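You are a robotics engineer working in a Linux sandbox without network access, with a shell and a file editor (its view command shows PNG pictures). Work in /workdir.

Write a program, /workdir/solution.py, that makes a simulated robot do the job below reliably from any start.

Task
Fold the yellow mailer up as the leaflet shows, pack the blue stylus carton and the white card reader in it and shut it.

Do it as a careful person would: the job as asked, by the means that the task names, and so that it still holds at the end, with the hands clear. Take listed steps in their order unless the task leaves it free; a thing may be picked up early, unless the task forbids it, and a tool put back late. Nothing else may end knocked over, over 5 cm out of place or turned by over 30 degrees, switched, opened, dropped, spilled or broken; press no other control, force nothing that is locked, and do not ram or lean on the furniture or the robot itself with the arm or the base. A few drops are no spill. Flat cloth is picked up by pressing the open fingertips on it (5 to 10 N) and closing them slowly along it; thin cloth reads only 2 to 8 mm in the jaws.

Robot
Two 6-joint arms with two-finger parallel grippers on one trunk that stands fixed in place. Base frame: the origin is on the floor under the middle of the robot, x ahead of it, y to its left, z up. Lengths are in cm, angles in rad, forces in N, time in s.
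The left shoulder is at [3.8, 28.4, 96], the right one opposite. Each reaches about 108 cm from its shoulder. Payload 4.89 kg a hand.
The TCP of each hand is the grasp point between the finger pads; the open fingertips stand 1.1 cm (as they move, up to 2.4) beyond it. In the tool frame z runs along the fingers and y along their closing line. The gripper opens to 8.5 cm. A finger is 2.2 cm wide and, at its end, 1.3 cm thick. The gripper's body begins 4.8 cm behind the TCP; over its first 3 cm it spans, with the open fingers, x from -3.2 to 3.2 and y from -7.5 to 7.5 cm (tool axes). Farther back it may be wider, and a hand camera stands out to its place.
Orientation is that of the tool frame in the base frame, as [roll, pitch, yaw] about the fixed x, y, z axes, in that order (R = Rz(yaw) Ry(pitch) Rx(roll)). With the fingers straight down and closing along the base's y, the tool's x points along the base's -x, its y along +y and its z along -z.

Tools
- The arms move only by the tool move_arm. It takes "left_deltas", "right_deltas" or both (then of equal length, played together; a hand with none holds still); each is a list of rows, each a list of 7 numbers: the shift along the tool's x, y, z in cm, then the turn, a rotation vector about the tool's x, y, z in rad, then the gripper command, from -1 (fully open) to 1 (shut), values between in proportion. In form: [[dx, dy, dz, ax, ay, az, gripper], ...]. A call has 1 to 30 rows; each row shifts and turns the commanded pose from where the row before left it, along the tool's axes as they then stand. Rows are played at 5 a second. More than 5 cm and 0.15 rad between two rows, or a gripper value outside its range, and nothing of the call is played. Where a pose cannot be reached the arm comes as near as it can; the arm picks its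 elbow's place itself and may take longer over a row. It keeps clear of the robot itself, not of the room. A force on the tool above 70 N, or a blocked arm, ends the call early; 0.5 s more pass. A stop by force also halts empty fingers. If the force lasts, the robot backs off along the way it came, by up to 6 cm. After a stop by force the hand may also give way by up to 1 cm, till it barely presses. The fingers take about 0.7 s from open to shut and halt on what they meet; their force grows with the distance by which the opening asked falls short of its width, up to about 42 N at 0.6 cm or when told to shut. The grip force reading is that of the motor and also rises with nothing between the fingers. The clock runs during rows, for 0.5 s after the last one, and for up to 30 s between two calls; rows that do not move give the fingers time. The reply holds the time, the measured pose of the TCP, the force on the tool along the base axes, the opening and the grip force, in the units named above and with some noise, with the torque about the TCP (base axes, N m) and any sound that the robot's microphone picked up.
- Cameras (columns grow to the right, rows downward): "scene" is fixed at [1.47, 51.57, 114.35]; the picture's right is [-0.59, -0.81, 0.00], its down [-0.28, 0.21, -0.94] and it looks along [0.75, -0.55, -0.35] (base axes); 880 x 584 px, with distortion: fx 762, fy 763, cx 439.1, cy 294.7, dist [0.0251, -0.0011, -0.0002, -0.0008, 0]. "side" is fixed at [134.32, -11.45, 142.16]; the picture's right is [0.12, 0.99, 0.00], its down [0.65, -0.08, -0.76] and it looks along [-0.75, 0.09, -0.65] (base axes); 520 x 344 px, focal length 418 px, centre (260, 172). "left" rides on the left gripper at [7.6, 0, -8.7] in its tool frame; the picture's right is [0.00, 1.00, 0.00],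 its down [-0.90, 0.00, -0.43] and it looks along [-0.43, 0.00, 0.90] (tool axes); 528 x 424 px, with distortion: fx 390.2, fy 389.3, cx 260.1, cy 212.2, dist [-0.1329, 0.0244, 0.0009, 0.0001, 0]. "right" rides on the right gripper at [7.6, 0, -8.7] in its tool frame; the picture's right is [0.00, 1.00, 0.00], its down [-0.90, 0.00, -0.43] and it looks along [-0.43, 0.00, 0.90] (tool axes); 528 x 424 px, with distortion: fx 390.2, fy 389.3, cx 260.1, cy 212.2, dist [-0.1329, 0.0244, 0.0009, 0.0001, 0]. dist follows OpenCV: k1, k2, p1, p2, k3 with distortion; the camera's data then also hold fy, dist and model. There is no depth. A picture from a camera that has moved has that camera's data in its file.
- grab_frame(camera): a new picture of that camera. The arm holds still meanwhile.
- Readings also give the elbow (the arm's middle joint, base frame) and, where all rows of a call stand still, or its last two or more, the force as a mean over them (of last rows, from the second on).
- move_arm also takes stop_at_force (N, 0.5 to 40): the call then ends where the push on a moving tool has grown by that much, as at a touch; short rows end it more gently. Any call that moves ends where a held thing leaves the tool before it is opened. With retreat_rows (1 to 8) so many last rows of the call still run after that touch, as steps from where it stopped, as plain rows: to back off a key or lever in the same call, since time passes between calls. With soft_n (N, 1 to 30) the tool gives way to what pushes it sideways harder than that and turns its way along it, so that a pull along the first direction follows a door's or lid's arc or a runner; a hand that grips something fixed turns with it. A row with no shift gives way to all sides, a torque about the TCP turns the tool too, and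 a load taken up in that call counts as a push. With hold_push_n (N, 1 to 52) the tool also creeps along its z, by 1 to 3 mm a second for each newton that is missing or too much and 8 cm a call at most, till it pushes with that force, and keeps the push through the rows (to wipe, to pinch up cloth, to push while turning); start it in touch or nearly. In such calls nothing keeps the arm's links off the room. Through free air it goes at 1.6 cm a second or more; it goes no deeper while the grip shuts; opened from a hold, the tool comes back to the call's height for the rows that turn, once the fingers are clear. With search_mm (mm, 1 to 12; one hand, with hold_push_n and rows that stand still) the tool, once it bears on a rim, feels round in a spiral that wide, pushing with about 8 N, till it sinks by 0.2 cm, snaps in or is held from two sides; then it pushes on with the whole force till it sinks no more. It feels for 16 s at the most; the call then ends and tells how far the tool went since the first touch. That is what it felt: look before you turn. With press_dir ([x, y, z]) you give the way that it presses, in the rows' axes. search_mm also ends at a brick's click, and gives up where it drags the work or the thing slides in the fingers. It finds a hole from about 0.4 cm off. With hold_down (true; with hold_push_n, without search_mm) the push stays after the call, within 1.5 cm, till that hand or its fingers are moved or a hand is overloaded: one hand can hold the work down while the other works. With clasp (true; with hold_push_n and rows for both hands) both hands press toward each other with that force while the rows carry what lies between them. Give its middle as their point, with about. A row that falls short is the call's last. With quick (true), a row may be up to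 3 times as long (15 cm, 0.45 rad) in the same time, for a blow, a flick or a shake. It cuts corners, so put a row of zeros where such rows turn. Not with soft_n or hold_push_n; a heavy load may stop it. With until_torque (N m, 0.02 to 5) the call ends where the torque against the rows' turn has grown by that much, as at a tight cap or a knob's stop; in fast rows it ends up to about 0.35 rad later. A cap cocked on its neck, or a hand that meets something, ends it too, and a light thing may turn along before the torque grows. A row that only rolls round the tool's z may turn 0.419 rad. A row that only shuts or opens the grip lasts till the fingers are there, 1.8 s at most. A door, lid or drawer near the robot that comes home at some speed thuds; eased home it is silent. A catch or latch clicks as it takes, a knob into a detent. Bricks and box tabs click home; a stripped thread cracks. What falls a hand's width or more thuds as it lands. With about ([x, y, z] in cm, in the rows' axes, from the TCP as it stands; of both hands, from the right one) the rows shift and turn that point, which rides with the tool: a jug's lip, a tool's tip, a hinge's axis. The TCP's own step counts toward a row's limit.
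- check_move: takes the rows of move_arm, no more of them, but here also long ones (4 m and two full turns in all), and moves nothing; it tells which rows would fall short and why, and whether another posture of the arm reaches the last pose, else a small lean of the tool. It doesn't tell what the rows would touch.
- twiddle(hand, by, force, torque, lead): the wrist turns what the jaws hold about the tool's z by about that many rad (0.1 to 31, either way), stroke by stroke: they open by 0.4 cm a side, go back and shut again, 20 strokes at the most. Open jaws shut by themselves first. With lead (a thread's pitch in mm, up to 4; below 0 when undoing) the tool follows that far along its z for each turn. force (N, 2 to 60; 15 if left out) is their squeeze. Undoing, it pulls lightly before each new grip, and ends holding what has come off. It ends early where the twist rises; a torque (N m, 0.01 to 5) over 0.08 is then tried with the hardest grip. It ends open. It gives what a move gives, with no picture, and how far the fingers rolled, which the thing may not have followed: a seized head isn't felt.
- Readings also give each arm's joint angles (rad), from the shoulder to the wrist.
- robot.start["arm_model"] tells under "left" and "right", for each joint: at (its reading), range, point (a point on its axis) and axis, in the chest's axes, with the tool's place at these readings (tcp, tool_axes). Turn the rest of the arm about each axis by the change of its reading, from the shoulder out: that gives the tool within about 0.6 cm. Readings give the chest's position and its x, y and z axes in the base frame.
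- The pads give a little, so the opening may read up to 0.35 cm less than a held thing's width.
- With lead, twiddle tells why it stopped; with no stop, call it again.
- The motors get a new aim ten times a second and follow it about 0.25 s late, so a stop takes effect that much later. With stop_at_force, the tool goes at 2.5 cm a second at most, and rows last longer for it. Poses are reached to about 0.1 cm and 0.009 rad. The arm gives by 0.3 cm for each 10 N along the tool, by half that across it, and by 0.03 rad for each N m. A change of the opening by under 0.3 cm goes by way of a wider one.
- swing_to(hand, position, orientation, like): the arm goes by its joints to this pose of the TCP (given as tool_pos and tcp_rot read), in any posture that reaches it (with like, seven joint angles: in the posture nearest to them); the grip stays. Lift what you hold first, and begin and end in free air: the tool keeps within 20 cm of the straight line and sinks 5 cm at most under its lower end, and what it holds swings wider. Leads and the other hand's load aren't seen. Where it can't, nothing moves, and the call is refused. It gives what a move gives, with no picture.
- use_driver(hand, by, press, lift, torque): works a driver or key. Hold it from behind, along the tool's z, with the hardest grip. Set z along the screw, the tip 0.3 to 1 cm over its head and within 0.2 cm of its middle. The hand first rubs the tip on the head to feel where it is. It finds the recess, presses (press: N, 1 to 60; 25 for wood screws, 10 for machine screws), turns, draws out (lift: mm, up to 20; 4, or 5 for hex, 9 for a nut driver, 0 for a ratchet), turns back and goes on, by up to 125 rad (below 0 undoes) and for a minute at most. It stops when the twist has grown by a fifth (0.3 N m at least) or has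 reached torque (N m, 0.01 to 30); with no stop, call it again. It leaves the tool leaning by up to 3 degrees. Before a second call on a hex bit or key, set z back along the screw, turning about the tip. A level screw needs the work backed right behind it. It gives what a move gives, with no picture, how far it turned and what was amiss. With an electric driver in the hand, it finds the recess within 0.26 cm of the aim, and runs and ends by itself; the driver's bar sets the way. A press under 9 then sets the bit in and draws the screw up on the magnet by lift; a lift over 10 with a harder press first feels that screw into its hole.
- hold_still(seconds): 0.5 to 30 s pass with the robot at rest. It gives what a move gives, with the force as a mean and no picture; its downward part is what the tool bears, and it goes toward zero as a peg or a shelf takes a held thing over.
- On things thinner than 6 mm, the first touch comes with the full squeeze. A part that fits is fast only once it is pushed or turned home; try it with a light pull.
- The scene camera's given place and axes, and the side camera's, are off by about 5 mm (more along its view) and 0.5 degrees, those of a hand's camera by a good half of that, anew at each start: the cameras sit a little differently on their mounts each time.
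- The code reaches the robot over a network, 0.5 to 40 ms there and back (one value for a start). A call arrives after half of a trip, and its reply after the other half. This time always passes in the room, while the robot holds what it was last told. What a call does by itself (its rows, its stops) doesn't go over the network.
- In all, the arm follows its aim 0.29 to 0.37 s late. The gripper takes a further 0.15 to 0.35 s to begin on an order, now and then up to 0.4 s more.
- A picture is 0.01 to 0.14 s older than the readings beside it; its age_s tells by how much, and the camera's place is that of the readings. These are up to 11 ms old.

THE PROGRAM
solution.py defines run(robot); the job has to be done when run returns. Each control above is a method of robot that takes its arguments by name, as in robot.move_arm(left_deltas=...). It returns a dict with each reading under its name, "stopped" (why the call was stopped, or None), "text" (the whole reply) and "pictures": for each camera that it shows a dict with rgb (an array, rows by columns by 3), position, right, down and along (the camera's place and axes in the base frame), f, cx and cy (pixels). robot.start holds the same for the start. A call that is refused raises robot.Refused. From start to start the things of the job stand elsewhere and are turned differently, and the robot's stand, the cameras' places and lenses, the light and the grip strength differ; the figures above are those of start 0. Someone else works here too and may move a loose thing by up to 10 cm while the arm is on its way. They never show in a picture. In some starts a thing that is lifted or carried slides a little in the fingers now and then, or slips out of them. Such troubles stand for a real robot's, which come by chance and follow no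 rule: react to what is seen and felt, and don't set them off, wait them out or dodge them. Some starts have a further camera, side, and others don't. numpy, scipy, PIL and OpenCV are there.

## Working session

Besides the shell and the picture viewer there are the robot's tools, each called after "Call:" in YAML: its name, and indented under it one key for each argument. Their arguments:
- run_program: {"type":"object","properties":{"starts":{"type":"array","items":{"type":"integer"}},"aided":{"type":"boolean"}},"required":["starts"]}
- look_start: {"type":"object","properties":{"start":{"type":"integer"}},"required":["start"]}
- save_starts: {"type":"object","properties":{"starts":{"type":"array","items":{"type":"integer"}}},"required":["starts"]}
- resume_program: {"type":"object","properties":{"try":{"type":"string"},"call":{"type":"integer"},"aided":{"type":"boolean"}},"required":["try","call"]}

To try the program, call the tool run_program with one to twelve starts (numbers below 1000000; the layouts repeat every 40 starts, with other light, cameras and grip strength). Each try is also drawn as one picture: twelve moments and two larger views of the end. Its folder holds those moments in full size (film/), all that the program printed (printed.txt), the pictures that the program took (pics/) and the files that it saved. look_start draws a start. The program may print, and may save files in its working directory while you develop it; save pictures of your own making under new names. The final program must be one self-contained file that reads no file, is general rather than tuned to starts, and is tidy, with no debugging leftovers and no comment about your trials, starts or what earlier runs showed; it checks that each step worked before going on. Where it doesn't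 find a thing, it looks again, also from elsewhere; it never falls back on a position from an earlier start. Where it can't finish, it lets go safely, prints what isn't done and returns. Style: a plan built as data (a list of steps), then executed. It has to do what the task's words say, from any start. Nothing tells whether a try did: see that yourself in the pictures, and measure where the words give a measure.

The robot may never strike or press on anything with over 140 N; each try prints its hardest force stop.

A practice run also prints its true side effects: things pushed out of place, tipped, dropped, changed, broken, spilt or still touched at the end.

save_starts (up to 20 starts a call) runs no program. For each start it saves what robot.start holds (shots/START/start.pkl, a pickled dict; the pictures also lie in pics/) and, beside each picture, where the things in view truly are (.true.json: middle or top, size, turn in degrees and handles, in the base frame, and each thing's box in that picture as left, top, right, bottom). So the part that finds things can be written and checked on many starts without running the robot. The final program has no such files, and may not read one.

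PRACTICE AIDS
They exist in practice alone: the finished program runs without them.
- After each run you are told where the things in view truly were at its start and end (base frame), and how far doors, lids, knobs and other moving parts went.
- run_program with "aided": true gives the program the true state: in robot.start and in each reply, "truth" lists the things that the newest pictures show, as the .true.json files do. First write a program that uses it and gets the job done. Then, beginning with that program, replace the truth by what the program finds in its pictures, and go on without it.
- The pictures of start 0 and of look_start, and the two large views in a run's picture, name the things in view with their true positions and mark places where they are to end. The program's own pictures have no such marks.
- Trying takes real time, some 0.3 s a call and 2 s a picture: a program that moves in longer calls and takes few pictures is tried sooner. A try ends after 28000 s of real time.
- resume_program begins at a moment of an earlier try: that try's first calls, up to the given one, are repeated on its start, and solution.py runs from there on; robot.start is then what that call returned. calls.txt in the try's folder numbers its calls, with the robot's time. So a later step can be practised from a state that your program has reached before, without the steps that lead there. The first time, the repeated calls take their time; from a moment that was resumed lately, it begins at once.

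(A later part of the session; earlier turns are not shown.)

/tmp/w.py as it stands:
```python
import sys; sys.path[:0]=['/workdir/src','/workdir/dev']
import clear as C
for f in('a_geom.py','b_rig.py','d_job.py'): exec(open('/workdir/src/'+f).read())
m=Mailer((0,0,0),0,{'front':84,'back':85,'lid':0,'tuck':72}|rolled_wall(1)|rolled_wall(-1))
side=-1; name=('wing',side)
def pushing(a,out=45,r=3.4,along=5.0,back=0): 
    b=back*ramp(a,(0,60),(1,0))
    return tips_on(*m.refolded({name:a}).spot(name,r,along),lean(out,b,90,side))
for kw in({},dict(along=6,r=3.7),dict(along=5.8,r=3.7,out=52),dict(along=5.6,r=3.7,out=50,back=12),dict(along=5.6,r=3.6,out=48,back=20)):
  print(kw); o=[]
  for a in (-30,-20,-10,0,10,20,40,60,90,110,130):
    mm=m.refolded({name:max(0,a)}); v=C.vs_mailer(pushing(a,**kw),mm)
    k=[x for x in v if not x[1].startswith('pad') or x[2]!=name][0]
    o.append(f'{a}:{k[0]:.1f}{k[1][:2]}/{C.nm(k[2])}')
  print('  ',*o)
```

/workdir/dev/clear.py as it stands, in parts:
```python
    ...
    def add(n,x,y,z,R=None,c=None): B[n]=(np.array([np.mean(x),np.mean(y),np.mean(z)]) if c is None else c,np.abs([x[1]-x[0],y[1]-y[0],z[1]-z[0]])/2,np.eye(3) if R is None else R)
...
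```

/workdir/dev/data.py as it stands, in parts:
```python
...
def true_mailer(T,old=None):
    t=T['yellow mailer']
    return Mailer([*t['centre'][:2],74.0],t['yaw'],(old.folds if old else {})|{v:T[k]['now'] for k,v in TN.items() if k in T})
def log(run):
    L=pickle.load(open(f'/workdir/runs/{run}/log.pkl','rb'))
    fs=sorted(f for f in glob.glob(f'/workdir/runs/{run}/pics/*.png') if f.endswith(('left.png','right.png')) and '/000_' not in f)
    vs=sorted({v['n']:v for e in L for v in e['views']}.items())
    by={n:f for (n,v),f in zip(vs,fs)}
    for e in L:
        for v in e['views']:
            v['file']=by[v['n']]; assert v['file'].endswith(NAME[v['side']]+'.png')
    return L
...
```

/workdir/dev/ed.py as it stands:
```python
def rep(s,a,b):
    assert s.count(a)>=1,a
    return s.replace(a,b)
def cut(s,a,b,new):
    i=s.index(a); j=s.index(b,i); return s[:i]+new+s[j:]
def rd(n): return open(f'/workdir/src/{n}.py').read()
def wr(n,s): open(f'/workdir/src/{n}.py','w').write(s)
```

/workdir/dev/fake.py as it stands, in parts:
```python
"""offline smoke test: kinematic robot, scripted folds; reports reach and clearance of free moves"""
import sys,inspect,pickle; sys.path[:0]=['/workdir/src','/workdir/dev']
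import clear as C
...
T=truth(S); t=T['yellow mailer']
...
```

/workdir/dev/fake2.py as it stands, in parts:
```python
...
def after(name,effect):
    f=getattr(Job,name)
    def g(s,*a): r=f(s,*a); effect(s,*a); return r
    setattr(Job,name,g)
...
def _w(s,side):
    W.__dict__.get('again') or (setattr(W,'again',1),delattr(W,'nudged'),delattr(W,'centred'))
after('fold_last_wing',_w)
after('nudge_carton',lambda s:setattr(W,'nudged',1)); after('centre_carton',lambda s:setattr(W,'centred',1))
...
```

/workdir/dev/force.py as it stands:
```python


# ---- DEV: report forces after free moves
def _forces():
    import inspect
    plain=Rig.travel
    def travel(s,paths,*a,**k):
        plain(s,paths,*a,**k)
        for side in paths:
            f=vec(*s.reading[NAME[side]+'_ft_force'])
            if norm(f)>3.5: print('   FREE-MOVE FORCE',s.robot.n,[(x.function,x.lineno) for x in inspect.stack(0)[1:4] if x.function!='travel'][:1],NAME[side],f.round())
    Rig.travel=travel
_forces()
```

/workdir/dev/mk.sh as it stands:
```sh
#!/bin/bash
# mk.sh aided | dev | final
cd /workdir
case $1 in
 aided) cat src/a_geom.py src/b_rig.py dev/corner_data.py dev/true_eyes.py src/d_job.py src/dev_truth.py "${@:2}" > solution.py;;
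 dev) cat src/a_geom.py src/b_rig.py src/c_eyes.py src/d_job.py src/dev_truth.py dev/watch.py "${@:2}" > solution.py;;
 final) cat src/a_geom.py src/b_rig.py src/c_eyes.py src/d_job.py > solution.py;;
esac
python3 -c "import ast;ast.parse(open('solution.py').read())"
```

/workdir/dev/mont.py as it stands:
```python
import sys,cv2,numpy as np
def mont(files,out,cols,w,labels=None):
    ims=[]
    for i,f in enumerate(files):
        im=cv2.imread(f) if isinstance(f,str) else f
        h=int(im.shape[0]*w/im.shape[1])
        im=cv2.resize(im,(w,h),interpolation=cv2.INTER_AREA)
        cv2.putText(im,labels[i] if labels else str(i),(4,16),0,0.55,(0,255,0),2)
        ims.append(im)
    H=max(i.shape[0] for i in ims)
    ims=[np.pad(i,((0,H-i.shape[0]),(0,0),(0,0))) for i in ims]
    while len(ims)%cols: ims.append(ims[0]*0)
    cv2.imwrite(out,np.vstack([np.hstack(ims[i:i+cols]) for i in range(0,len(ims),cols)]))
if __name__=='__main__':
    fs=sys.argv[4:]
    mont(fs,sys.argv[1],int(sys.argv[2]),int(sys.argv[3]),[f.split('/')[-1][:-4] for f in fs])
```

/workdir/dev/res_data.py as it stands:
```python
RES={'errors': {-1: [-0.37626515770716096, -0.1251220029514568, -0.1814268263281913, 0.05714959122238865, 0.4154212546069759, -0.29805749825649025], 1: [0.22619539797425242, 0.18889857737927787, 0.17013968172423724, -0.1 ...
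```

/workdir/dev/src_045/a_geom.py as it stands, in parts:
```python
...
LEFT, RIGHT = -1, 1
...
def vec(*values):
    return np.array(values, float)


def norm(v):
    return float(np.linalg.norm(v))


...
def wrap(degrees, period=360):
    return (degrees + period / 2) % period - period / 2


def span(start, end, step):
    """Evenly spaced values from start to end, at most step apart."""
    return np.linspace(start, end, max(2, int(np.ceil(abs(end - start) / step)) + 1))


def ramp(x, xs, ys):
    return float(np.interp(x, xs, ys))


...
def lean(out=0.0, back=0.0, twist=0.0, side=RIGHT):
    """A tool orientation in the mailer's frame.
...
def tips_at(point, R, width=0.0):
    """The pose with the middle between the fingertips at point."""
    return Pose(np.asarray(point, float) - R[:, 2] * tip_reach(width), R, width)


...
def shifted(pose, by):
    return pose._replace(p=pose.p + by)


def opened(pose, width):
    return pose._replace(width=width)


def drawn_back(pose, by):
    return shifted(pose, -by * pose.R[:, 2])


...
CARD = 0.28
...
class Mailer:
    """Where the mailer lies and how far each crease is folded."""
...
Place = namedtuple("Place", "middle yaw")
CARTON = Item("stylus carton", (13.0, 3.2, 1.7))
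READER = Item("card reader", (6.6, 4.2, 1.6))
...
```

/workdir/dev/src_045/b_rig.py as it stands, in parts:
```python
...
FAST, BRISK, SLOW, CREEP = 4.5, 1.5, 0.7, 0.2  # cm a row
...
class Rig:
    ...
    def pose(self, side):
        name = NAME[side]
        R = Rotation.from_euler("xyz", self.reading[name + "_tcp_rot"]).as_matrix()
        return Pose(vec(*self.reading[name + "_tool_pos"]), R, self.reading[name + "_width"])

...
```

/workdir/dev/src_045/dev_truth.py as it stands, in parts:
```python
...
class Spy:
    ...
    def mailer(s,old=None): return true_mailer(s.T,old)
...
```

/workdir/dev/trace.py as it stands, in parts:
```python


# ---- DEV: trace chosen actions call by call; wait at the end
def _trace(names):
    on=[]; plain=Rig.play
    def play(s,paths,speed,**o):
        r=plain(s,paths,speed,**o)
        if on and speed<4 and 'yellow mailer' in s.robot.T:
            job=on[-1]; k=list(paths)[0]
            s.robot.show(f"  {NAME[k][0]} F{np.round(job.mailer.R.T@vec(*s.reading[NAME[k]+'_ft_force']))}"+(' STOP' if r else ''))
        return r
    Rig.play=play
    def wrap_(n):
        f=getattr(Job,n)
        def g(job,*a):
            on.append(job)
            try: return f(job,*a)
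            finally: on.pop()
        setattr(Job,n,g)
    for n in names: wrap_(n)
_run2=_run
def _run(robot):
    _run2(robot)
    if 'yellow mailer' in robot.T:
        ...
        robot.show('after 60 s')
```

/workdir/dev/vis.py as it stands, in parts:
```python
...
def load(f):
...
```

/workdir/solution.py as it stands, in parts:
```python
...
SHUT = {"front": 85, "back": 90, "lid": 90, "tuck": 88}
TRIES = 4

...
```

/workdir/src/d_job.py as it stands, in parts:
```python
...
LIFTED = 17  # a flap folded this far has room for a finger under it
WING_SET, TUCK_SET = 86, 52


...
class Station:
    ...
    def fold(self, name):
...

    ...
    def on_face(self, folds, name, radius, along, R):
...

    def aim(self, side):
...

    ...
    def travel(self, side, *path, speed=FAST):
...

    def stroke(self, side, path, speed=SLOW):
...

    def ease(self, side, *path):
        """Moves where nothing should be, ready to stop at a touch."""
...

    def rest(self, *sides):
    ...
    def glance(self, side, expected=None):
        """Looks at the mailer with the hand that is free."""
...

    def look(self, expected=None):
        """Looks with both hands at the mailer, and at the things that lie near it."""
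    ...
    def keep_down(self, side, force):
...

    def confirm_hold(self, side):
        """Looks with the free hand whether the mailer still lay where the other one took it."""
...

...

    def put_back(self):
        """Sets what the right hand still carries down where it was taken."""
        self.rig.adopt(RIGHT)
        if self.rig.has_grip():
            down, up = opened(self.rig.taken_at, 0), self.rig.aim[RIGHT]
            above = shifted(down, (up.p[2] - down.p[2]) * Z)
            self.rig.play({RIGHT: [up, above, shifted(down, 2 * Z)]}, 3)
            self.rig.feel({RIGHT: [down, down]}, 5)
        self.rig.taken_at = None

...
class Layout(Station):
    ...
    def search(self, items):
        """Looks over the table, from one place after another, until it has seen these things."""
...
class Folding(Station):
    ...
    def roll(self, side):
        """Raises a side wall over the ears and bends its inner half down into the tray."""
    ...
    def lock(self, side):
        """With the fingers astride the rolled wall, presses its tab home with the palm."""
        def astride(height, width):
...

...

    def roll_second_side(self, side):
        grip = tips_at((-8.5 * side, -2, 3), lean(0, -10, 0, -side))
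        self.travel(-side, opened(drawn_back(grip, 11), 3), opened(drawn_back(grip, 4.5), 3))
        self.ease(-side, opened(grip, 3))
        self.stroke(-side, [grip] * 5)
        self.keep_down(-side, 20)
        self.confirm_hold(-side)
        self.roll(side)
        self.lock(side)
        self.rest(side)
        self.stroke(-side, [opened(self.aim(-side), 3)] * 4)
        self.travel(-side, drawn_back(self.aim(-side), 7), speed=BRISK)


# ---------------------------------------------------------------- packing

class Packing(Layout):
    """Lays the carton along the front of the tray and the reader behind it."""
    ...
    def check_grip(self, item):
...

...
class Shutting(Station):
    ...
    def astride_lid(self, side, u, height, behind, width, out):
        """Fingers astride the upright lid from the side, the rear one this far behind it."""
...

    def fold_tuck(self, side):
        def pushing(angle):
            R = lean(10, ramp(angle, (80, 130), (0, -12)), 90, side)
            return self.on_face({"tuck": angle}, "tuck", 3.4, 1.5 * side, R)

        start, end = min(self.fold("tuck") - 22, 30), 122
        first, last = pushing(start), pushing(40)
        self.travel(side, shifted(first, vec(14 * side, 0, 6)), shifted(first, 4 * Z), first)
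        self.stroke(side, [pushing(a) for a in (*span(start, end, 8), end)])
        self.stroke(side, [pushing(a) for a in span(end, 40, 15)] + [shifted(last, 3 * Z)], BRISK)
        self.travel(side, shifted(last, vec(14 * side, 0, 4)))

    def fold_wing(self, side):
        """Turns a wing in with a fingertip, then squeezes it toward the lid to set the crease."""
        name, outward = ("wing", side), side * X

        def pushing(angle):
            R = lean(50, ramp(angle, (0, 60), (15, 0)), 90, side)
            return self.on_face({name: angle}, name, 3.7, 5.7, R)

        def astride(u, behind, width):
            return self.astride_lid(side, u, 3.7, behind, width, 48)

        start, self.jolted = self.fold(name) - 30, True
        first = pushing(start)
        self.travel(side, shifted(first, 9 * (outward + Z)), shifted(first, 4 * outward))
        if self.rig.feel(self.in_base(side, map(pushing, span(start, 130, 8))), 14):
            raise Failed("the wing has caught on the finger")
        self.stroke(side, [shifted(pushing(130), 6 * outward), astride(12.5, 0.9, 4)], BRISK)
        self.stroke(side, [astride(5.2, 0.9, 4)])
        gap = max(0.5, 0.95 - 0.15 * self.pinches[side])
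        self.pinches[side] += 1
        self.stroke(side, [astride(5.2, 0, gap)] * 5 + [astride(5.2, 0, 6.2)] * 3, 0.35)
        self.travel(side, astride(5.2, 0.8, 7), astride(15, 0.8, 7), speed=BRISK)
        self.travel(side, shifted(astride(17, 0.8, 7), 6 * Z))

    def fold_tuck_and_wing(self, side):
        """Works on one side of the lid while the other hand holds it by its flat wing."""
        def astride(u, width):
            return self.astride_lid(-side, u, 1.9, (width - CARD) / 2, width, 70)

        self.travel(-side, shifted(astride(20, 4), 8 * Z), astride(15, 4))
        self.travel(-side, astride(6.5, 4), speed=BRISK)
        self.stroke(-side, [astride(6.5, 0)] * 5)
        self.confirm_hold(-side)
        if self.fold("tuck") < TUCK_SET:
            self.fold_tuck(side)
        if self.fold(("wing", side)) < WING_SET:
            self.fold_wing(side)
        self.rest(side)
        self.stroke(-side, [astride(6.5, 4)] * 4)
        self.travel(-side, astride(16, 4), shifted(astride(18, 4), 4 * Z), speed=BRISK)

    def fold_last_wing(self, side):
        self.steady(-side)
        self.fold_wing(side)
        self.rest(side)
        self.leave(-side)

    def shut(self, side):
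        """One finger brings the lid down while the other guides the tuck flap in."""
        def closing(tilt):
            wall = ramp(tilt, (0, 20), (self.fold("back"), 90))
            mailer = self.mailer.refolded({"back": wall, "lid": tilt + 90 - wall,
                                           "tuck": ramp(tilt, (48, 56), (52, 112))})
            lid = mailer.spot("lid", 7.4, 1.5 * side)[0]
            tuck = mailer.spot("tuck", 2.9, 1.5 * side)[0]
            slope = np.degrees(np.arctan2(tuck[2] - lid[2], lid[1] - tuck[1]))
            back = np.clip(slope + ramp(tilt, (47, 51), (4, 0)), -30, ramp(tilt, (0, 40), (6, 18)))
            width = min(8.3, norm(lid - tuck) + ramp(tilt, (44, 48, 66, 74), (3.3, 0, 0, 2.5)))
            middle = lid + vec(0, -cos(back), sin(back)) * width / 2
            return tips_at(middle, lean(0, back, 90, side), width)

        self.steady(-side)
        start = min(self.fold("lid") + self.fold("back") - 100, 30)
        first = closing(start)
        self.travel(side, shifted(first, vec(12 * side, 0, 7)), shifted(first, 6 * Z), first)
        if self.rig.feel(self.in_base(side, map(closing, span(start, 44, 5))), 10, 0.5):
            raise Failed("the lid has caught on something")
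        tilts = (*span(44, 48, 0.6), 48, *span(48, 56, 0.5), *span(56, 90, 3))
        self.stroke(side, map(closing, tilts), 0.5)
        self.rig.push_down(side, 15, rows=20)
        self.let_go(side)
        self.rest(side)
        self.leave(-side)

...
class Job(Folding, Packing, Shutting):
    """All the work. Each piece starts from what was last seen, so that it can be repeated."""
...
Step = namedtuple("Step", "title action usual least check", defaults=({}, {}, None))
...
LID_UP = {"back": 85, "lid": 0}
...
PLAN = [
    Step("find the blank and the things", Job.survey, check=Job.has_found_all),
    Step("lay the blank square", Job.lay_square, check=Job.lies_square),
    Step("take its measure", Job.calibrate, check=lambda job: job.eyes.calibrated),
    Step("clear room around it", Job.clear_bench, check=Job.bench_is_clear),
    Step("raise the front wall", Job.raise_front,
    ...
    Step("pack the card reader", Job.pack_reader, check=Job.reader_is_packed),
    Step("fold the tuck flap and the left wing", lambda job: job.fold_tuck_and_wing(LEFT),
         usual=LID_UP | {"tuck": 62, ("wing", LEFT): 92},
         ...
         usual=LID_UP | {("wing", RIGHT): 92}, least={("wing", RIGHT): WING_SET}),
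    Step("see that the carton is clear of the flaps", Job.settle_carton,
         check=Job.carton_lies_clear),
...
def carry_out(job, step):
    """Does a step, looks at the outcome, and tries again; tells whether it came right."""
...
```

```bash
cd /workdir && cat > /tmp/e.py <<'E'
import sys; sys.path.insert(0,'/workdir/dev')
from ed import *
s=rd('d_job')
s=rep(s,'''    def put_back(self):''','''    def clamp(self, side):
        """Grips a rolled side wall and presses the tray down by it."""
        grip = tips_at((8.5 * side, -2, 3), lean(0, -10, 0, side))
        self.travel(side, opened(drawn_back(grip, 11), 3), opened(drawn_back(grip, 4.5), 3))
        self.ease(side, opened(grip, 3))
        self.stroke(side, [grip] * 5)
        self.keep_down(side, 20)
        self.confirm_hold(side)

    def unclamp(self, side):
        self.stroke(side, [opened(self.aim(side), 3)] * 4)
        self.travel(side, drawn_back(self.aim(side), 7), speed=BRISK)

    def put_back(self):''')
s=cut(s,"    def roll_second_side(self, side):","\n\n# ---------------------------------------------------------------- packing",'''    def roll_second_side(self, side):
        self.clamp(-side)
        self.roll(side)
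        self.lock(side)
        self.rest(side)
        self.unclamp(-side)
''')
s=cut(s,"    def fold_tuck(self, side):","    def fold_wing(self, side):",'''    def fold_tuck(self, side):
        """Bends the tuck flap forward while the other hand pinches the lid below it."""
        def pinching(u, width):
            return self.astride_lid(-side, u, 1.9, (width - CARD) / 2, width, 70)

        def pushing(angle):
            R = lean(10, ramp(angle, (80, 130), (0, -12)), 90, side)
            return self.on_face({"tuck": angle}, "tuck", 3.4, 1.5 * side, R)

        self.travel(-side, shifted(pinching(20, 4), 8 * Z), pinching(15, 4))
        self.travel(-side, pinching(6.5, 4), speed=BRISK)
        self.stroke(-side, [pinching(6.5, 0)] * 5)
        self.confirm_hold(-side)
        start, end = min(self.fold("tuck") - 22, 30), 122
        first, last = pushing(start), pushing(40)
        self.travel(side, shifted(first, vec(14 * side, 0, 6)), shifted(first, 4 * Z), first)
        self.stroke(side, [pushing(a) for a in (*span(start, end, 8), end)])
        self.stroke(side, [pushing(a) for a in span(end, 40, 15)] + [shifted(last, 3 * Z)], BRISK)
        self.travel(side, shifted(last, vec(14 * side, 0, 4)))
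        self.stroke(-side, [pinching(6.5, 4)] * 4)
        self.travel(-side, pinching(16, 4), shifted(pinching(18, 4), 4 * Z), speed=BRISK)

''')
s=cut(s,"    def fold_tuck_and_wing(self, side):","    def fold_last_wing(self, side):",'''    def fold_first_wing(self, side):
        self.clamp(-side)
        self.fold_wing(side)
        self.rest(side)
        self.unclamp(-side)

''')
s=rep(s,"R = lean(50, ramp(angle, (0, 60), (15, 0)), 90, side)","R = lean(47, ramp(angle, (0, 60), (18, 0)), 90, side)")
s=rep(s,"name, 3.7, 5.7, R)","name, 3.5, 5.1, R)")
s=cut(s,'    Step("fold the tuck flap and the left wing"','    Step("see that the carton','''    Step("fold the tuck flap", lambda job: job.fold_tuck(LEFT),
         usual=LID_UP | {"tuck": 62}, least={"tuck": 52}),
    Step("fold the left wing", lambda job: job.fold_first_wing(LEFT),
         usual=LID_UP | {("wing", LEFT): 92}, least={("wing", LEFT): 86}),
    Step("fold the right wing", lambda job: job.fold_last_wing(RIGHT),
         usual=LID_UP | {("wing", RIGHT): 92}, least={("wing", RIGHT): 86}),
''')
s=rep(s,"WING_SET, TUCK_SET = 86, 52\n","")
wr('d_job',s)
E
python3 /tmp/e.py; grep -n "_SET" src/d_job.py; awk 'length>100' src/[abcd]_*.py
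cat > dev/mkres.py <<'E'
"""mkres.py RUN N: state at the last look up to call N -> dev/res_data.py; prints the call number"""
from data import *
import re
run,N=sys.argv[1],int(sys.argv[2]); L=pickle.load(open(f'/workdir/runs/{run}/log.pkl','rb'))
es=[e for e in L if e['kind']=='refit' and len(e['views'])==2]; e=[e for e in es if e['n']<=N][-1]
m=true_mailer(e['T']); mm=(list(map(float,m.origin)),m.yaw,m.folds)
c=[float(x) for x in re.search(r'corner \[(.*)\]',open(f'/workdir/runs/{run}/printed.txt').read())[1].split()]
open('/workdir/dev/res_data.py','w').write('\nRES='+repr(dict(errors={k:list(map(float,v)) for k,v in e['errors'].items()},mailer=mm,corner=c,T=dict(e['T'])))+'\n')
print('resume at call',e['n'],e['t'],[x['n'] for x in es])
E
cat > dev/res.py <<'E'


def resumed(spy):
    job=Job(spy); job.eyes.errors={k:np.array(v) for k,v in RES['errors'].items()}; c=vec(*RES['corner'])
    job.mailer=Mailer(*RES['mailer']); job.bench=Mailer((c[0]+ramp(c[0],(41,46),(19.5,18)),c[1],74),-90); job.corner=c; job.eyes.calibrated=True
    job.places={i:Place(vec(*RES['T'][n]['centre'][:2],RES['T'][n]['foot_top_z'][1]),RES['T'][n]['yaw']) for i,n in((CARTON,'blue stylus carton'),(READER,'white card reader'))}
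    spy.T=RES['T']|spy.T
    for i,p in job.places.items():
        if norm(p.middle-job.mailer.origin)<6: job.stowed[i]=Place(job.mailer.R.T@(p.middle-job.mailer.origin),wrap(p.yaw-job.mailer.yaw,180))
    job.look(); return job
def go_on(job,first,last='zzz'):
    k=next(i for i,s in enumerate(PLAN) if s.title.startswith(first))
    for step in PLAN[k:]:
        if not carry_out(job,step): print('STOPPED',step.title); return
        if step.title.startswith(last): return
    print('ALL DONE')
E
(cd dev && python3 mkres.py 047_start54 280)
sed -i "s/^for kw in.*/for kw in(dict(along=5.1,r=3.5,out=47,back=18),):/" /tmp/w.py; export OMP_NUM_THREADS=1; python3 /tmp/w.py; python3 dev/fake.py 8 46.2 15.8 v 2>&1 | tail -12
cat > dev/x3.py <<'E'
def _run(robot): go_on(resumed(robot),'fold the tuck')
_trace(['fold_wing','shut','centre_carton'])
E
dev/mk.sh dev dev/res_data.py dev/res.py dev/trace.py dev/force.py dev/x3.py
```

```text
resume at call 278 701.9 [8, 15, 22, 24, 46, 72, 116, 136, 156, 193, 224, 255, 278, 293, 304, 315, 326]
{'along': 5.1, 'r': 3.5, 'out': 47, 'back': 18}
   -30:1.5kn/wingL -20:1.5kn/wingL -10:1.6kn/wingL 0:1.4li/wingL 10:1.5li/wingL 20:1.6li/wingL 40:1.8li/wingL 60:2.1li/wingL 90:2.3pa/lid 110:1.9li/wingL 130:0.9kn/wingL
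      release 712 1 hits tuck outer- -0.5
pack the stylus carton t=572 calls=223 pics=59
pack the card reader t=601 calls=235 pics=64
fold the tuck flap t=626 calls=245 pics=67
      fold_wing 852 -1 hits wingL link+ -0.5
fold the left wing t=664 calls=260 pics=70
      fold_wing 852 1 hits wingR link- -0.5
fold the right wing t=699 calls=275 pics=73
see that the carton is clear of the flaps t=728 calls=290 pics=78
tuck the lid in t=765 calls=304 pics=81
The mailer is folded, packed and shut.
GAPS pry 426 left stretch 1.3; raise_back 512 left stretch 1.9; overfold 439 left stretch 1.9; set_upright 563 left stretch 1.6; set_upright 566 left stretch 1.6
```

Call:
resume_program:
  try: "047_start54"
  call: 278
  aided: true

```text
start 54: the program ran to its end; ended at 907 s after 92 calls; force stops 0; side effects: none; picture: runs/048_start54/film.png
truly, at the start (base frame, cm): yellow mailer middle [72.5, -3.7, 74.1], turned -47.0 degrees; blue stylus carton middle [102.8, -3.6, 74.8], turned -25.0 degrees; yellow mailer inside top [72.8, -3.5, 74.3], turned -47.0 degrees; white card reader middle [94.9, -10.9, 74.8], turned 53.0 degrees; yellow mailer right front ear middle [73.9, -17.0, 74.1], turned to -0.0 degrees (shut 90.0, open 0.0); yellow mailer left inner wall middle [60.2, 9.6, 74.1], turned to -0.0 degrees (shut 90.0, open 0.0); yellow mailer right inner wall middle [84.8, -17.1, 74.1], turned to -0.0 degrees (shut 90.0, open 0.0); yellow mailer left wall top middle [62.3, 7.3, 74.1], turned to -0.0 degrees (shut 90.0, open 0.0); magnifying glass middle [70.0, -60.1, 82.9], turned -131.0 degrees; yellow mailer right wall top middle [82.6, -14.8, 74.1], turned to -0.0 degrees (shut 90.0, open 0.0); yellow mailer left back ear middle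 [71.0, 9.5, 74.1], turned to 0.0 degrees (shut 90.0, open 0.0); yellow mailer right outer wall middle [80.4, -12.4, 74.1], turned to -0.0 degrees (shut 90.0, open 0.0); yellow mailer left outer wall middle [64.5, 4.9, 74.1], turned to -0.0 degrees (shut 90.0, open 0.0); yellow mailer left lid wing middle [77.6, 14.3, 74.1], turned to 0.0 degrees (shut 90.0, open 0.0); yellow mailer front wall middle [66.6, -9.2, 74.1], turned to 0.0 degrees (shut 90.0, open 0.0); paperback middle [93.1, -63.3, 90.9], turned -135.0 degrees
truly, at the end (base frame, cm): yellow mailer middle [63.7, 11.3, 74.1], turned -87.0 degrees; blue stylus carton middle [62.4, 11.1, 75.1], turned 89.0 degrees; yellow mailer inside top [64.1, 11.4, 74.3], turned -87.0 degrees; white card reader middle [66.4, 11.3, 75.1], turned 92.0 degrees; yellow mailer right wall top middle [64.2, 2.8, 80.0], turned to 86.4 degrees (shut 90.0, open 0.0); yellow mailer left wall top middle [63.3, 19.9, 79.9], turned to 92.8 degrees (shut 90.0, open 0.0); yellow mailer right front ear middle [61.0, 2.7, 77.1], turned to 89.4 degrees (shut 90.0, open 0.0); yellow mailer left front ear middle [60.1, 19.7, 77.1], turned to 89.4 degrees (shut 90.0, open 0.0); yellow mailer right lid wing middle [64.3, 3.6, 77.6], turned to 89.0 degrees (shut 90.0, open 0.0); yellow mailer left lid wing middle [63.5, 19.1, 77.6], turned to 88.9 degrees (shut 90.0, open 0.0); yellow mailer right outer wall middle [64.2, 2.5, 77.1], turned to 89.5 degrees (shut 90.0, open 0.0); yellow mailer left outer wall middle [63.3, 20.2, 77.1], turned to 89.5 degrees (shut 90.0, open 0.0); yellow mailer right inner wall middle [64.2, 3.2, 77.2], turned to 92.9 degrees (shut 90.0, open 0.0); yellow mailer left inner wall middle [63.3, 19.5, 77.1],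 turned to 86.5 degrees (shut 90.0, open 0.0); yellow mailer lid middle [63.8, 11.3, 79.7], turned to 91.6 degrees (shut 90.0, open 0.0); yellow mailer front wall middle [58.3, 11.1, 77.0], turned to 84.5 degrees (shut 90.0, open 0.0)
truly, parts that move: yellow mailer right front ear turns from 90 (shut) to 0 (open) degrees: -0 at the start, -66.7 to 153.3 on the way, 89.4 at the end; yellow mailer left inner wall turns from 90 (shut) to 0 (open) degrees: -0 at the start, -0 to 136.4 on the way, 86.5 at the end; yellow mailer right inner wall turns from 90 (shut) to 0 (open) degrees: -0 at the start, -0 to 137.2 on the way, 92.9 at the end; yellow mailer left wall top turns from 90 (shut) to 0 (open) degrees: -0 at the start, -0 to 94.1 on the way, 92.8 at the end; yellow mailer right wall top turns from 90 (shut) to 0 (open) degrees: -0 at the start, -0.5 to 91.2 on the way, 86.4 at the end; yellow mailer left back ear turns from 90 (shut) to 0 (open) degrees: 0 at the start, -23.5 to 158.5 on the way, 89.5 at the end; yellow mailer right outer wall turns from 90 (shut) to 0 (open) degrees: -0 at the start, -5.4 to 90.5 on the way, 89.5 at the end; yellow mailer left outer wall turns from 90 (shut) to 0 (open) degrees: -0 at the start, -0 to 90.4 on the way, 89.5 at the end
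#3 t707  front=84 back=84 tuck=17 feL=89 beL=89 outerL=89 topL=88 innerL=91 feR=89 beR=89 outerR=89 topR=90 innerR=89 @ 63.0 11.3 74.1 -87.0 0
#16 t735  tuck=58 @ 63.3 11.4 74.1 -87.0 0
#21 t747  innerR=91
#23 t758   l F[-3. -1.  0.] wingL=136
#24 t760   l F[ 0.  0. -0.] wingL=68
#25 t762   l F[-2.  0.  0.] wingL=142
#26 t766   l F[ 1. -0.  0.] wingL=88
#27 t769   l F[-0.  0. -1.] back=88
#35 t781  topR=88
#42 t803   r F[ 1. -0. -0.] lid=-2 wingR=133 @ 63.6 11.4 74.4 -87.0 2
#43 t805   r F[-0.  0.  0.] wingR=72 @ 63.6 11.4 74.2 -87.0 0
#44 t808   r F[ 1. -0.  1.] lid=0 wingR=141
#45 t812   r F[0. 1. 0.] wingR=88
#46 t815   r F[-0.  0.  0.] 
    stylus [60.4 11.8 76. ] 93.0 own [-0.57 -3.17  2.  ]
#58 t837   l F[-1.  0.  0.] 
#59 t838   l F[-1. -1.  3.] 
#60 t839   l F[ 0. -4. 24.] topL=91 innerL=89
#62 t844   r F[0. 0. 0.] STOP topL=93 innerL=87
#63 t846   r F[-2. -3.  9.] 
#66 t852   l F[ 1. -1.  0.] 
    stylus [62.3 11.1 76. ] 89.0 own [ 0.23 -1.31  2.  ]
#76 t867   l F[-0. -0.  0.] 
#77 t868   l F[-1. -1.  6.] 
#78 t870   l F[-1. -3. 29.] 
#81 t879   r F[-1.  0.  3.] back=91 lid=38 topR=86
#83 t890   r F[-0. -1.  1.] lid=88 tuck=91
#84 t894   r F[ 2. -3. 14.] lid=92 tuck=87
#85 t896   r F[-0.  0.  1.] 
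#88 t903   l F[ 1. -1. -0.] 
#92 t907  innerR=93
ALL DONE
```

```bash
cd /workdir && cat > /tmp/e.py <<'E'
import sys; sys.path.insert(0,'/workdir/dev')
from ed import *
s=rd('d_job')
s=cut(s,"    def fold_first_wing(self, side):","    def shut(self, side):","")
s=rep(s,'''        start, self.jolted = self.fold(name) - 30, True
''','''        self.clamp(-side)
        start, self.jolted = self.fold(name) - 30, True
''')
s=rep(s,'''        self.travel(side, shifted(astride(17, 0.8, 7), 6 * Z))
''','''        self.travel(side, shifted(astride(17, 0.8, 7), 6 * Z))
        self.rest(side)
        self.unclamp(-side)
''')
s=rep(s,"job.fold_first_wing(LEFT)","job.fold_wing(LEFT)"); s=rep(s,"job.fold_last_wing(RIGHT)","job.fold_wing(RIGHT)")
s=rep(s,"grip = tips_at((8.5 * side, -2, 3), lean(0, -10, 0, side))","grip = tips_at((8.5 * side, -2, 3), lean(0, -17, 0, side))")
wr('d_job',s)
for f in('fake','fake2'):
    s=open(f'/workdir/dev/{f}.py').read()
    s=s.replace("after('fold_last_wing',_w)","after('fold_wing',lambda s,side:side>0 and _w(s,side))"); open(f'/workdir/dev/{f}.py','w').write(s)
E
python3 /tmp/e.py; OMP_NUM_THREADS=1 python3 dev/fake2.py 7 35.5 11.7 v | sed -n '/roll the left/,$p' | grep -v "pry\|slide\|table" | tr '\n' '|'; echo; grep -n "def clamp\|def unclamp" src/d_job.py
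(cd dev && python3 mkres.py 047_start54 224)
cat > dev/drop.py <<'E'


def drop_at(job,item,u0):
    """carry the item as usual but let it fall at u0"""
    plain=Job.bring_over
    def bring(self,it,v,R,height):
        Job.bring_over=plain
        self.glance(LEFT); self.carried.add(it)
        goal = opened(tips_at((0, v, CARD + height), R, self.rig.taken_at.width), 0)
        way=[vec(*w) for w in ((21.5, 7 - v, 3), (16.5, 2 - v, 7), (13, -1.5 - v, 7), (0, -1.5, 7))]
        at=vec(*[np.interp(-u0,[-w[0] for w in way],[w[k] for w in way]) for k in range(3)])
        self.travel(RIGHT,*(shifted(goal,w) for w in way if w[0]>u0),shifted(goal,at),speed=3)
        self.stroke(RIGHT,[opened(shifted(goal,at),self.rig.taken_at.width+1.2)]*5)
        self.stroke(RIGHT,[opened(shifted(goal,at+4*Z),self.rig.taken_at.width+1.2)]*2,BRISK)
        self.stroke(RIGHT,[shifted(goal,at+4*Z)]*4)
        self.places[it] = self.places[it]._replace(middle=self.rig.pose(RIGHT).p)
        spy=self.rig.robot; spy.grab_frame(camera='scene'); t=spy.T['blue stylus carton' if it==CARTON else 'white card reader']; m=spy.mailer()
        print('DROPPED',u0,m.R.T@(vec(*t['centre'])-m.origin),wrap(t['yaw']-m.yaw,180),t['tilt'])
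        self.check_grip(it)
    Job.bring_over=bring
E
cat > dev/x3.py <<'E'
def _run(robot):
    job=resumed(robot); drop_at(job,CARTON,6); go_on(job,'pack the stylus','pack the stylus')
E
dev/mk.sh dev dev/res_data.py dev/res.py dev/trace.py dev/force.py dev/drop.py dev/x3.py
```

```text
roll the left wall over its ears t=402 calls=148 pics=41|roll the right wall over its ears t=470 calls=173 pics=45|pack the stylus carton t=548 calls=208 pics=55|pack the card reader t=575 calls=220 pics=60|fold the tuck flap t=600 calls=230 pics=63|fold the left wing t=638 calls=245 pics=66|fold the right wing t=677 calls=260 pics=69|see that the carton is clear of the flaps t=705 calls=275 pics=74|tuck the lid in t=742 calls=289 pics=77|The mailer is folded, packed and shut.|GAPS | land/ease 125 1 front outer+ -0.2; | swing_back_up 484 -1 lid pad- -0.2; | turn_ear 537 -1 front earL link+ 0.5; | set_upright 567 -1 lid pad- -0.4; | lock 625 -1 back earL pad+ 0.6; | clamp/ease 161 -1 front link- 0.5; | lock 625 1 back earR pad- 0.6; | bring_over 700 1 wingR outer- 0.5; | bring_over 700 1 tuck outer- -0.0; | carton_into_tray 724 1 tuck outer- -0.5; | release 712 1 lid outer- -0.7; | release 712 1 tuck outer- -0.6; | land/ease 125 -1 topL pad- 0.7; | nudge_carton/ease 747 1 lid box 0.7; | nudge_carton/ease 747 1 base pad- 0.4; | nudge_carton 749 1 base pad- 0.4; | bring_over 700 1 wingR outer+ 0.5; | fold_tuck 819 1 wingR palm0 -0.0; | clamp/ease 161 1 front link+ 0.5; | fold_wing 853 -1 wingL link+ -0.8; | fold_wing 853 1 wingR link- -0.8; | drag 363 1 tuck box 0.7; | steady 805 -1 wingL pad+ 0.6; | land/ease 125 -1 wingL pad+ 0.6|
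157:    def clamp(self, side):
166:    def unclamp(self, side):
resume at call 224 579.2 [8, 15, 22, 24, 46, 72, 116, 136, 156, 193, 224, 255, 278, 293, 304, 315, 326]
```

Call:
resume_program:
  try: "047_start54"
  call: 224
  aided: true

```text
start 54: the program ran to its end; ended at 733 s after 77 calls; force stops 0; side effects: none; picture: runs/049_start54/film.png
truly, at the start (base frame, cm): yellow mailer middle [72.5, -3.7, 74.1], turned -47.0 degrees; blue stylus carton middle [102.8, -3.6, 74.8], turned -25.0 degrees; yellow mailer inside top [72.8, -3.5, 74.3], turned -47.0 degrees; white card reader middle [94.9, -10.9, 74.8], turned 53.0 degrees; yellow mailer right front ear middle [73.9, -17.0, 74.1], turned to -0.0 degrees (shut 90.0, open 0.0); yellow mailer left inner wall middle [60.2, 9.6, 74.1], turned to -0.0 degrees (shut 90.0, open 0.0); yellow mailer right inner wall middle [84.8, -17.1, 74.1], turned to -0.0 degrees (shut 90.0, open 0.0); yellow mailer left wall top middle [62.3, 7.3, 74.1], turned to -0.0 degrees (shut 90.0, open 0.0); magnifying glass middle [70.0, -60.1, 82.9], turned -131.0 degrees; yellow mailer right wall top middle [82.6, -14.8, 74.1], turned to -0.0 degrees (shut 90.0, open 0.0); yellow mailer left back ear middle [71.0, 9.5, 74.1], turned to 0.0 degrees (shut 90.0, open 0.0); yellow mailer right outer wall middle [80.4, -12.4, 74.1], turned to -0.0 degrees (shut 90.0, open 0.0); yellow mailer left outer wall middle [64.5, 4.9, 74.1], turned to -0.0 degrees (shut 90.0, open 0.0); yellow mailer left lid wing middle [77.6, 14.3, 74.1], turned to 0.0 degrees (shut 90.0, open 0.0); yellow mailer front wall middle [66.6, -9.2, 74.1], turned to 0.0 degrees (shut 90.0, open 0.0); paperback middle [93.1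, -63.3, 90.9], turned -135.0 degrees
truly, at the end (base frame, cm): yellow mailer middle [63.0, 11.3, 74.1], turned -87.0 degrees; blue stylus carton middle [61.5, 5.3, 79.2], turned 92.0 degrees; yellow mailer inside top [63.4, 11.3, 74.3], turned -87.0 degrees; white card reader middle [94.9, -10.9, 74.8], turned 53.0 degrees; yellow mailer tuck flap middle [69.2, 11.6, 92.3], turned to 16.7 degrees (shut 90.0, open 0.0); yellow mailer left lid wing middle [68.7, 21.4, 84.9], turned to 0.2 degrees (shut 90.0, open 0.0); yellow mailer right lid wing middle [69.8, 1.8, 84.9], turned to 0.1 degrees (shut 90.0, open 0.0); yellow mailer right wall top middle [63.5, 2.7, 80.0], turned to 90.1 degrees (shut 90.0, open 0.0); yellow mailer left wall top middle [62.6, 19.8, 80.0], turned to 87.9 degrees (shut 90.0, open 0.0); yellow mailer right front ear middle [60.3, 2.6, 77.1], turned to 89.4 degrees (shut 90.0, open 0.0); yellow mailer left front ear middle [59.4, 19.6, 77.1], turned to 89.4 degrees (shut 90.0, open 0.0); yellow mailer lid middle [69.2, 11.6, 84.9], turned to 1.0 degrees (shut 90.0, open 0.0); yellow mailer right outer wall middle [63.5, 2.4, 77.1], turned to 89.4 degrees (shut 90.0, open 0.0); yellow mailer right inner wall middle [63.5, 3.1, 77.1], turned to 89.2 degrees (shut 90.0, open 0.0); yellow mailer left outer wall middle [62.6, 20.1, 77.1], turned to 89.4 degrees (shut 90.0, open 0.0); yellow mailer left inner wall middle [62.6, 19.4, 77.2], turned to 91.4 degrees (shut 90.0, open 0.0)
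truly, parts that move: yellow mailer right front ear turns from 90 (shut) to 0 (open) degrees: -0 at the start, -66.7 to 153.3 on the way, 89.4 at the end; yellow mailer left inner wall turns from 90 (shut) to 0 (open) degrees: -0 at the start, -0 to 136.4 on the way, 91.4 at the end; yellow mailer right inner wall turns from 90 (shut) to 0 (open) degrees: -0 at the start, -0 to 137.2 on the way, 89.2 at the end; yellow mailer left wall top turns from 90 (shut) to 0 (open) degrees: -0 at the start, -0 to 90 on the way, 87.9 at the end; yellow mailer right wall top turns from 90 (shut) to 0 (open) degrees: -0 at the start, -0.5 to 91.2 on the way, 90.1 at the end; yellow mailer left back ear turns from 90 (shut) to 0 (open) degrees: 0 at the start, -23.5 to 158.5 on the way, 89.4 at the end; yellow mailer right outer wall turns from 90 (shut) to 0 (open) degrees: -0 at the start, -5.4 to 90.5 on the way, 89.4 at the end; yellow mailer left outer wall turns from 90 (shut) to 0 (open) degrees: -0 at the start, -0 to 90.4 on the way, 89.4 at the end
#3 t586  front=84 back=84 tuck=17 feL=89 beL=89 outerL=89 topL=88 innerL=91 feR=89 beR=89 outerR=89 topR=90 innerR=89 @ 63.0 11.3 74.1 -87.0 0
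    stylus [102.8  -3.6  75.7] -25.0
    stylus [ 83.9 -17.4  75.7] -25.0
DROPPED 6 [ 5.91 -1.81  5.2 ] -1.0 41
pack the stylus carton: the stylus carton is not in the fingers
    stylus [61.5  5.3 84.1] 92.0 tilt 41
   not seen stylus carton 28 6.0
   not seen stylus carton 30 12
   not seen stylus carton 32 28
   not seen stylus carton 34 28
   not seen stylus carton 36 28
   not seen stylus carton 38 28
   not seen stylus carton 40 28
pack the stylus carton: the stylus carton is not to be seen
   not seen stylus carton 45 6.0
   not seen stylus carton 47 12
   not seen stylus carton 49 28
   not seen stylus carton 51 28
   not seen stylus carton 53 28
   not seen stylus carton 55 28
   not seen stylus carton 57 28
pack the stylus carton: the stylus carton is not to be seen
   not seen stylus carton 62 6.0
   not seen stylus carton 64 12
   not seen stylus carton 66 28
   not seen stylus carton 68 28
   not seen stylus carton 70 28
   not seen stylus carton 72 28
   not seen stylus carton 74 28
pack the stylus carton: the stylus carton is not to be seen
STOPPED pack the stylus carton
```

```bash
cd /workdir/runs/049_start54/pics && ls *.png | head -20 | tr '\n' ' '; python3 /workdir/dev/mont.py /tmp/m.png 3 500 $(ls *.png | sed -n '10,12p') $(ls *.png | tail -2) ../film/$(ls ../film | tail -1); cd /workdir; sed -i 's/CARTON,6)/CARTON,11.5)/' dev/x3.py; dev/mk.sh dev dev/res_data.py dev/res.py dev/trace.py dev/force.py dev/drop.py dev/x3.py; sed -i 's/^TRIES = 4/TRIES = 1/' solution.py
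```

```text
269_right.png 271_left.png 272_right.png 274_right.png 282_right.png 287_left.png 292_scene.png 295_left.png 296_right.png 298_right.png 300_right.png 302_right.png 304_right.png 306_right.png 308_right.png 311_right.png 313_left.png 314_right.png 316_right.png 318_right.png 
```

View /tmp/m.png

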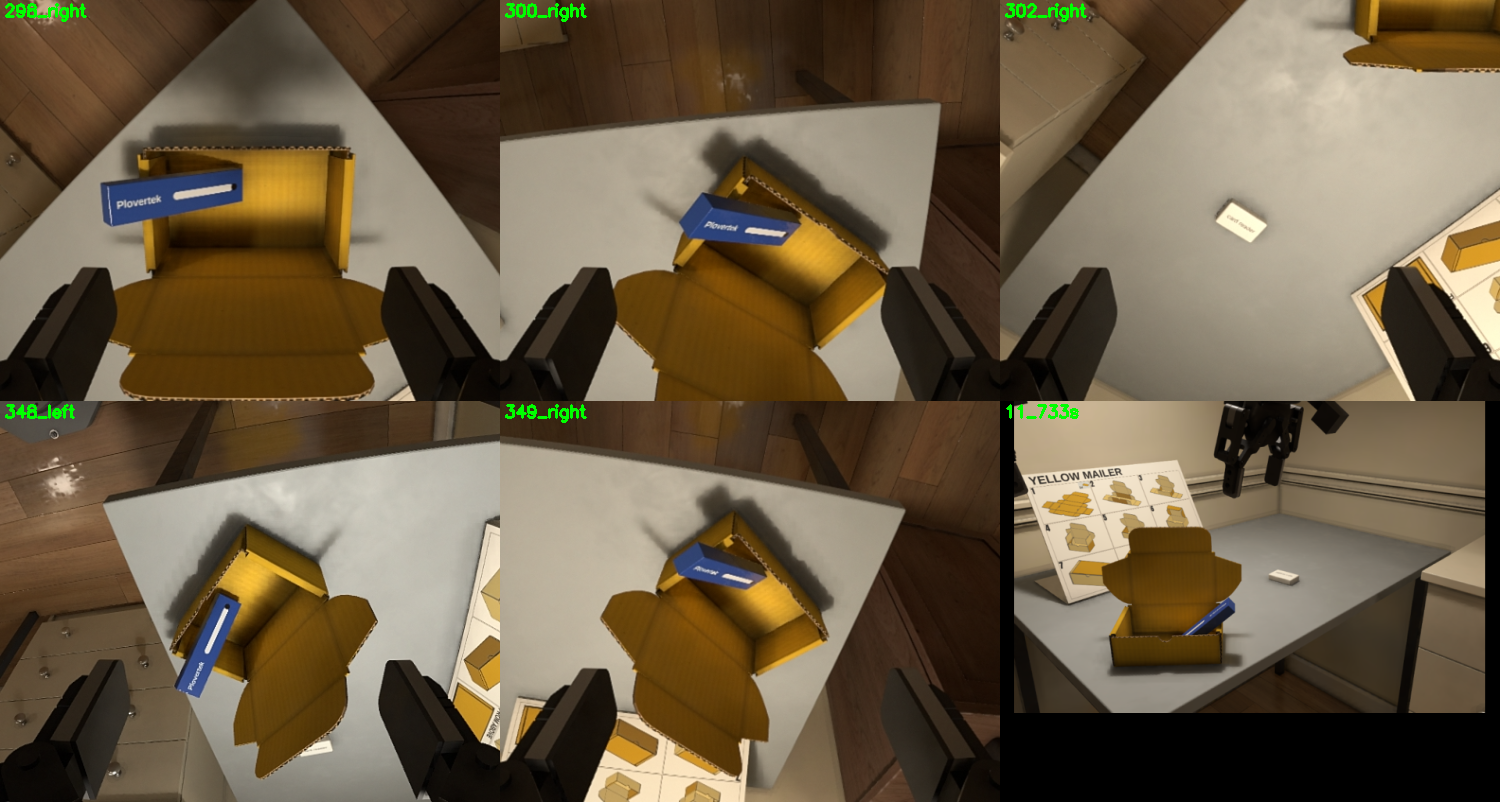

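Call:
resume_program:
  try: "047_start54"
  call: 224
  aided: true

```text
start 54: the program ran to its end; ended at 633 s after 25 calls; force stops 0; side effects: none; picture: runs/050_start54/film.png
truly, at the start (base frame, cm): yellow mailer middle [72.5, -3.7, 74.1], turned -47.0 degrees; blue stylus carton middle [102.8, -3.6, 74.8], turned -25.0 degrees; yellow mailer inside top [72.8, -3.5, 74.3], turned -47.0 degrees; white card reader middle [94.9, -10.9, 74.8], turned 53.0 degrees; yellow mailer right front ear middle [73.9, -17.0, 74.1], turned to -0.0 degrees (shut 90.0, open 0.0); yellow mailer left inner wall middle [60.2, 9.6, 74.1], turned to -0.0 degrees (shut 90.0, open 0.0); yellow mailer right inner wall middle [84.8, -17.1, 74.1], turned to -0.0 degrees (shut 90.0, open 0.0); yellow mailer left wall top middle [62.3, 7.3, 74.1], turned to -0.0 degrees (shut 90.0, open 0.0); magnifying glass middle [70.0, -60.1, 82.9], turned -131.0 degrees; yellow mailer right wall top middle [82.6, -14.8, 74.1], turned to -0.0 degrees (shut 90.0, open 0.0); yellow mailer left back ear middle [71.0, 9.5, 74.1], turned to 0.0 degrees (shut 90.0, open 0.0); yellow mailer right outer wall middle [80.4, -12.4, 74.1], turned to -0.0 degrees (shut 90.0, open 0.0); yellow mailer left outer wall middle [64.5, 4.9, 74.1], turned to -0.0 degrees (shut 90.0, open 0.0); yellow mailer left lid wing middle [77.6, 14.3, 74.1], turned to 0.0 degrees (shut 90.0, open 0.0); yellow mailer front wall middle [66.6, -9.2, 74.1], turned to 0.0 degrees (shut 90.0, open 0.0); paperback middle [93.1, -63.3, 90.9], turned -135.0 degrees
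truly, at the end (base frame, cm): yellow mailer middle [63.0, 11.3, 74.1], turned -87.0 degrees; blue stylus carton middle [62.2, -1.0, 78.6], turned 93.0 degrees; yellow mailer inside top [63.4, 11.3, 74.3], turned -87.0 degrees; white card reader middle [94.9, -10.9, 74.8], turned 53.0 degrees; yellow mailer tuck flap middle [69.2, 11.6, 92.3], turned to 16.7 degrees (shut 90.0, open 0.0); yellow mailer left lid wing middle [68.7, 21.4, 84.9], turned to 0.2 degrees (shut 90.0, open 0.0); yellow mailer right lid wing middle [69.7, 1.8, 84.9], turned to 0.1 degrees (shut 90.0, open 0.0); yellow mailer right wall top middle [63.5, 2.8, 80.0], turned to 90.1 degrees (shut 90.0, open 0.0); yellow mailer left wall top middle [62.6, 19.8, 80.0], turned to 87.9 degrees (shut 90.0, open 0.0); yellow mailer right front ear middle [60.3, 2.6, 77.1], turned to 89.4 degrees (shut 90.0, open 0.0); yellow mailer left front ear middle [59.4, 19.6, 77.1], turned to 89.4 degrees (shut 90.0, open 0.0); yellow mailer lid middle [69.2, 11.6, 84.9], turned to 1.0 degrees (shut 90.0, open 0.0); yellow mailer right outer wall middle [63.5, 2.4, 77.1], turned to 89.5 degrees (shut 90.0, open 0.0); yellow mailer right inner wall middle [63.5, 3.1, 77.1], turned to 89.2 degrees (shut 90.0, open 0.0); yellow mailer left outer wall middle [62.6, 20.1, 77.1], turned to 89.4 degrees (shut 90.0, open 0.0); yellow mailer left inner wall middle [62.6, 19.4, 77.2], turned to 91.4 degrees (shut 90.0, open 0.0)
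truly, parts that move: yellow mailer right front ear turns from 90 (shut) to 0 (open) degrees: -0 at the start, -0 to 89.4 on the way, 89.4 at the end; yellow mailer left inner wall turns from 90 (shut) to 0 (open) degrees: -0 at the start, -0 to 91.4 on the way, 91.4 at the end; yellow mailer right inner wall turns from 90 (shut) to 0 (open) degrees: -0 at the start, -0 to 89.2 on the way, 89.2 at the end; yellow mailer left wall top turns from 90 (shut) to 0 (open) degrees: -0 at the start, -0 to 87.9 on the way, 87.9 at the end; yellow mailer right wall top turns from 90 (shut) to 0 (open) degrees: -0 at the start, -0 to 90.1 on the way, 90.1 at the end; yellow mailer left back ear turns from 90 (shut) to 0 (open) degrees: 0 at the start, 0 to 0 on the way, 0 at the end; yellow mailer right outer wall turns from 90 (shut) to 0 (open) degrees: -0 at the start, -0 to 89.5 on the way, 89.5 at the end; yellow mailer left outer wall turns from 90 (shut) to 0 (open) degrees: -0 at the start, -0 to 89.4 on the way, 89.4 at the end
#2 t584  front=84 back=84 tuck=17 feL=89 beL=89 outerL=89 topL=88 innerL=91 feR=89 beR=89 outerR=89 topR=90 innerR=89 @ 63.0 11.3 74.1 -87.0 0
    stylus [102.8  -3.6  75.7] -25.0
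    stylus [ 83.5 -17.5  75.7] -24.0
DROPPED 11.5 [12.24 -1.44  4.6 ] 0.0 37
pack the stylus carton: the stylus carton is not in the fingers
    stylus [62.2 -1.  83.2] 93.0 tilt 37
STOPPED pack the stylus carton
```

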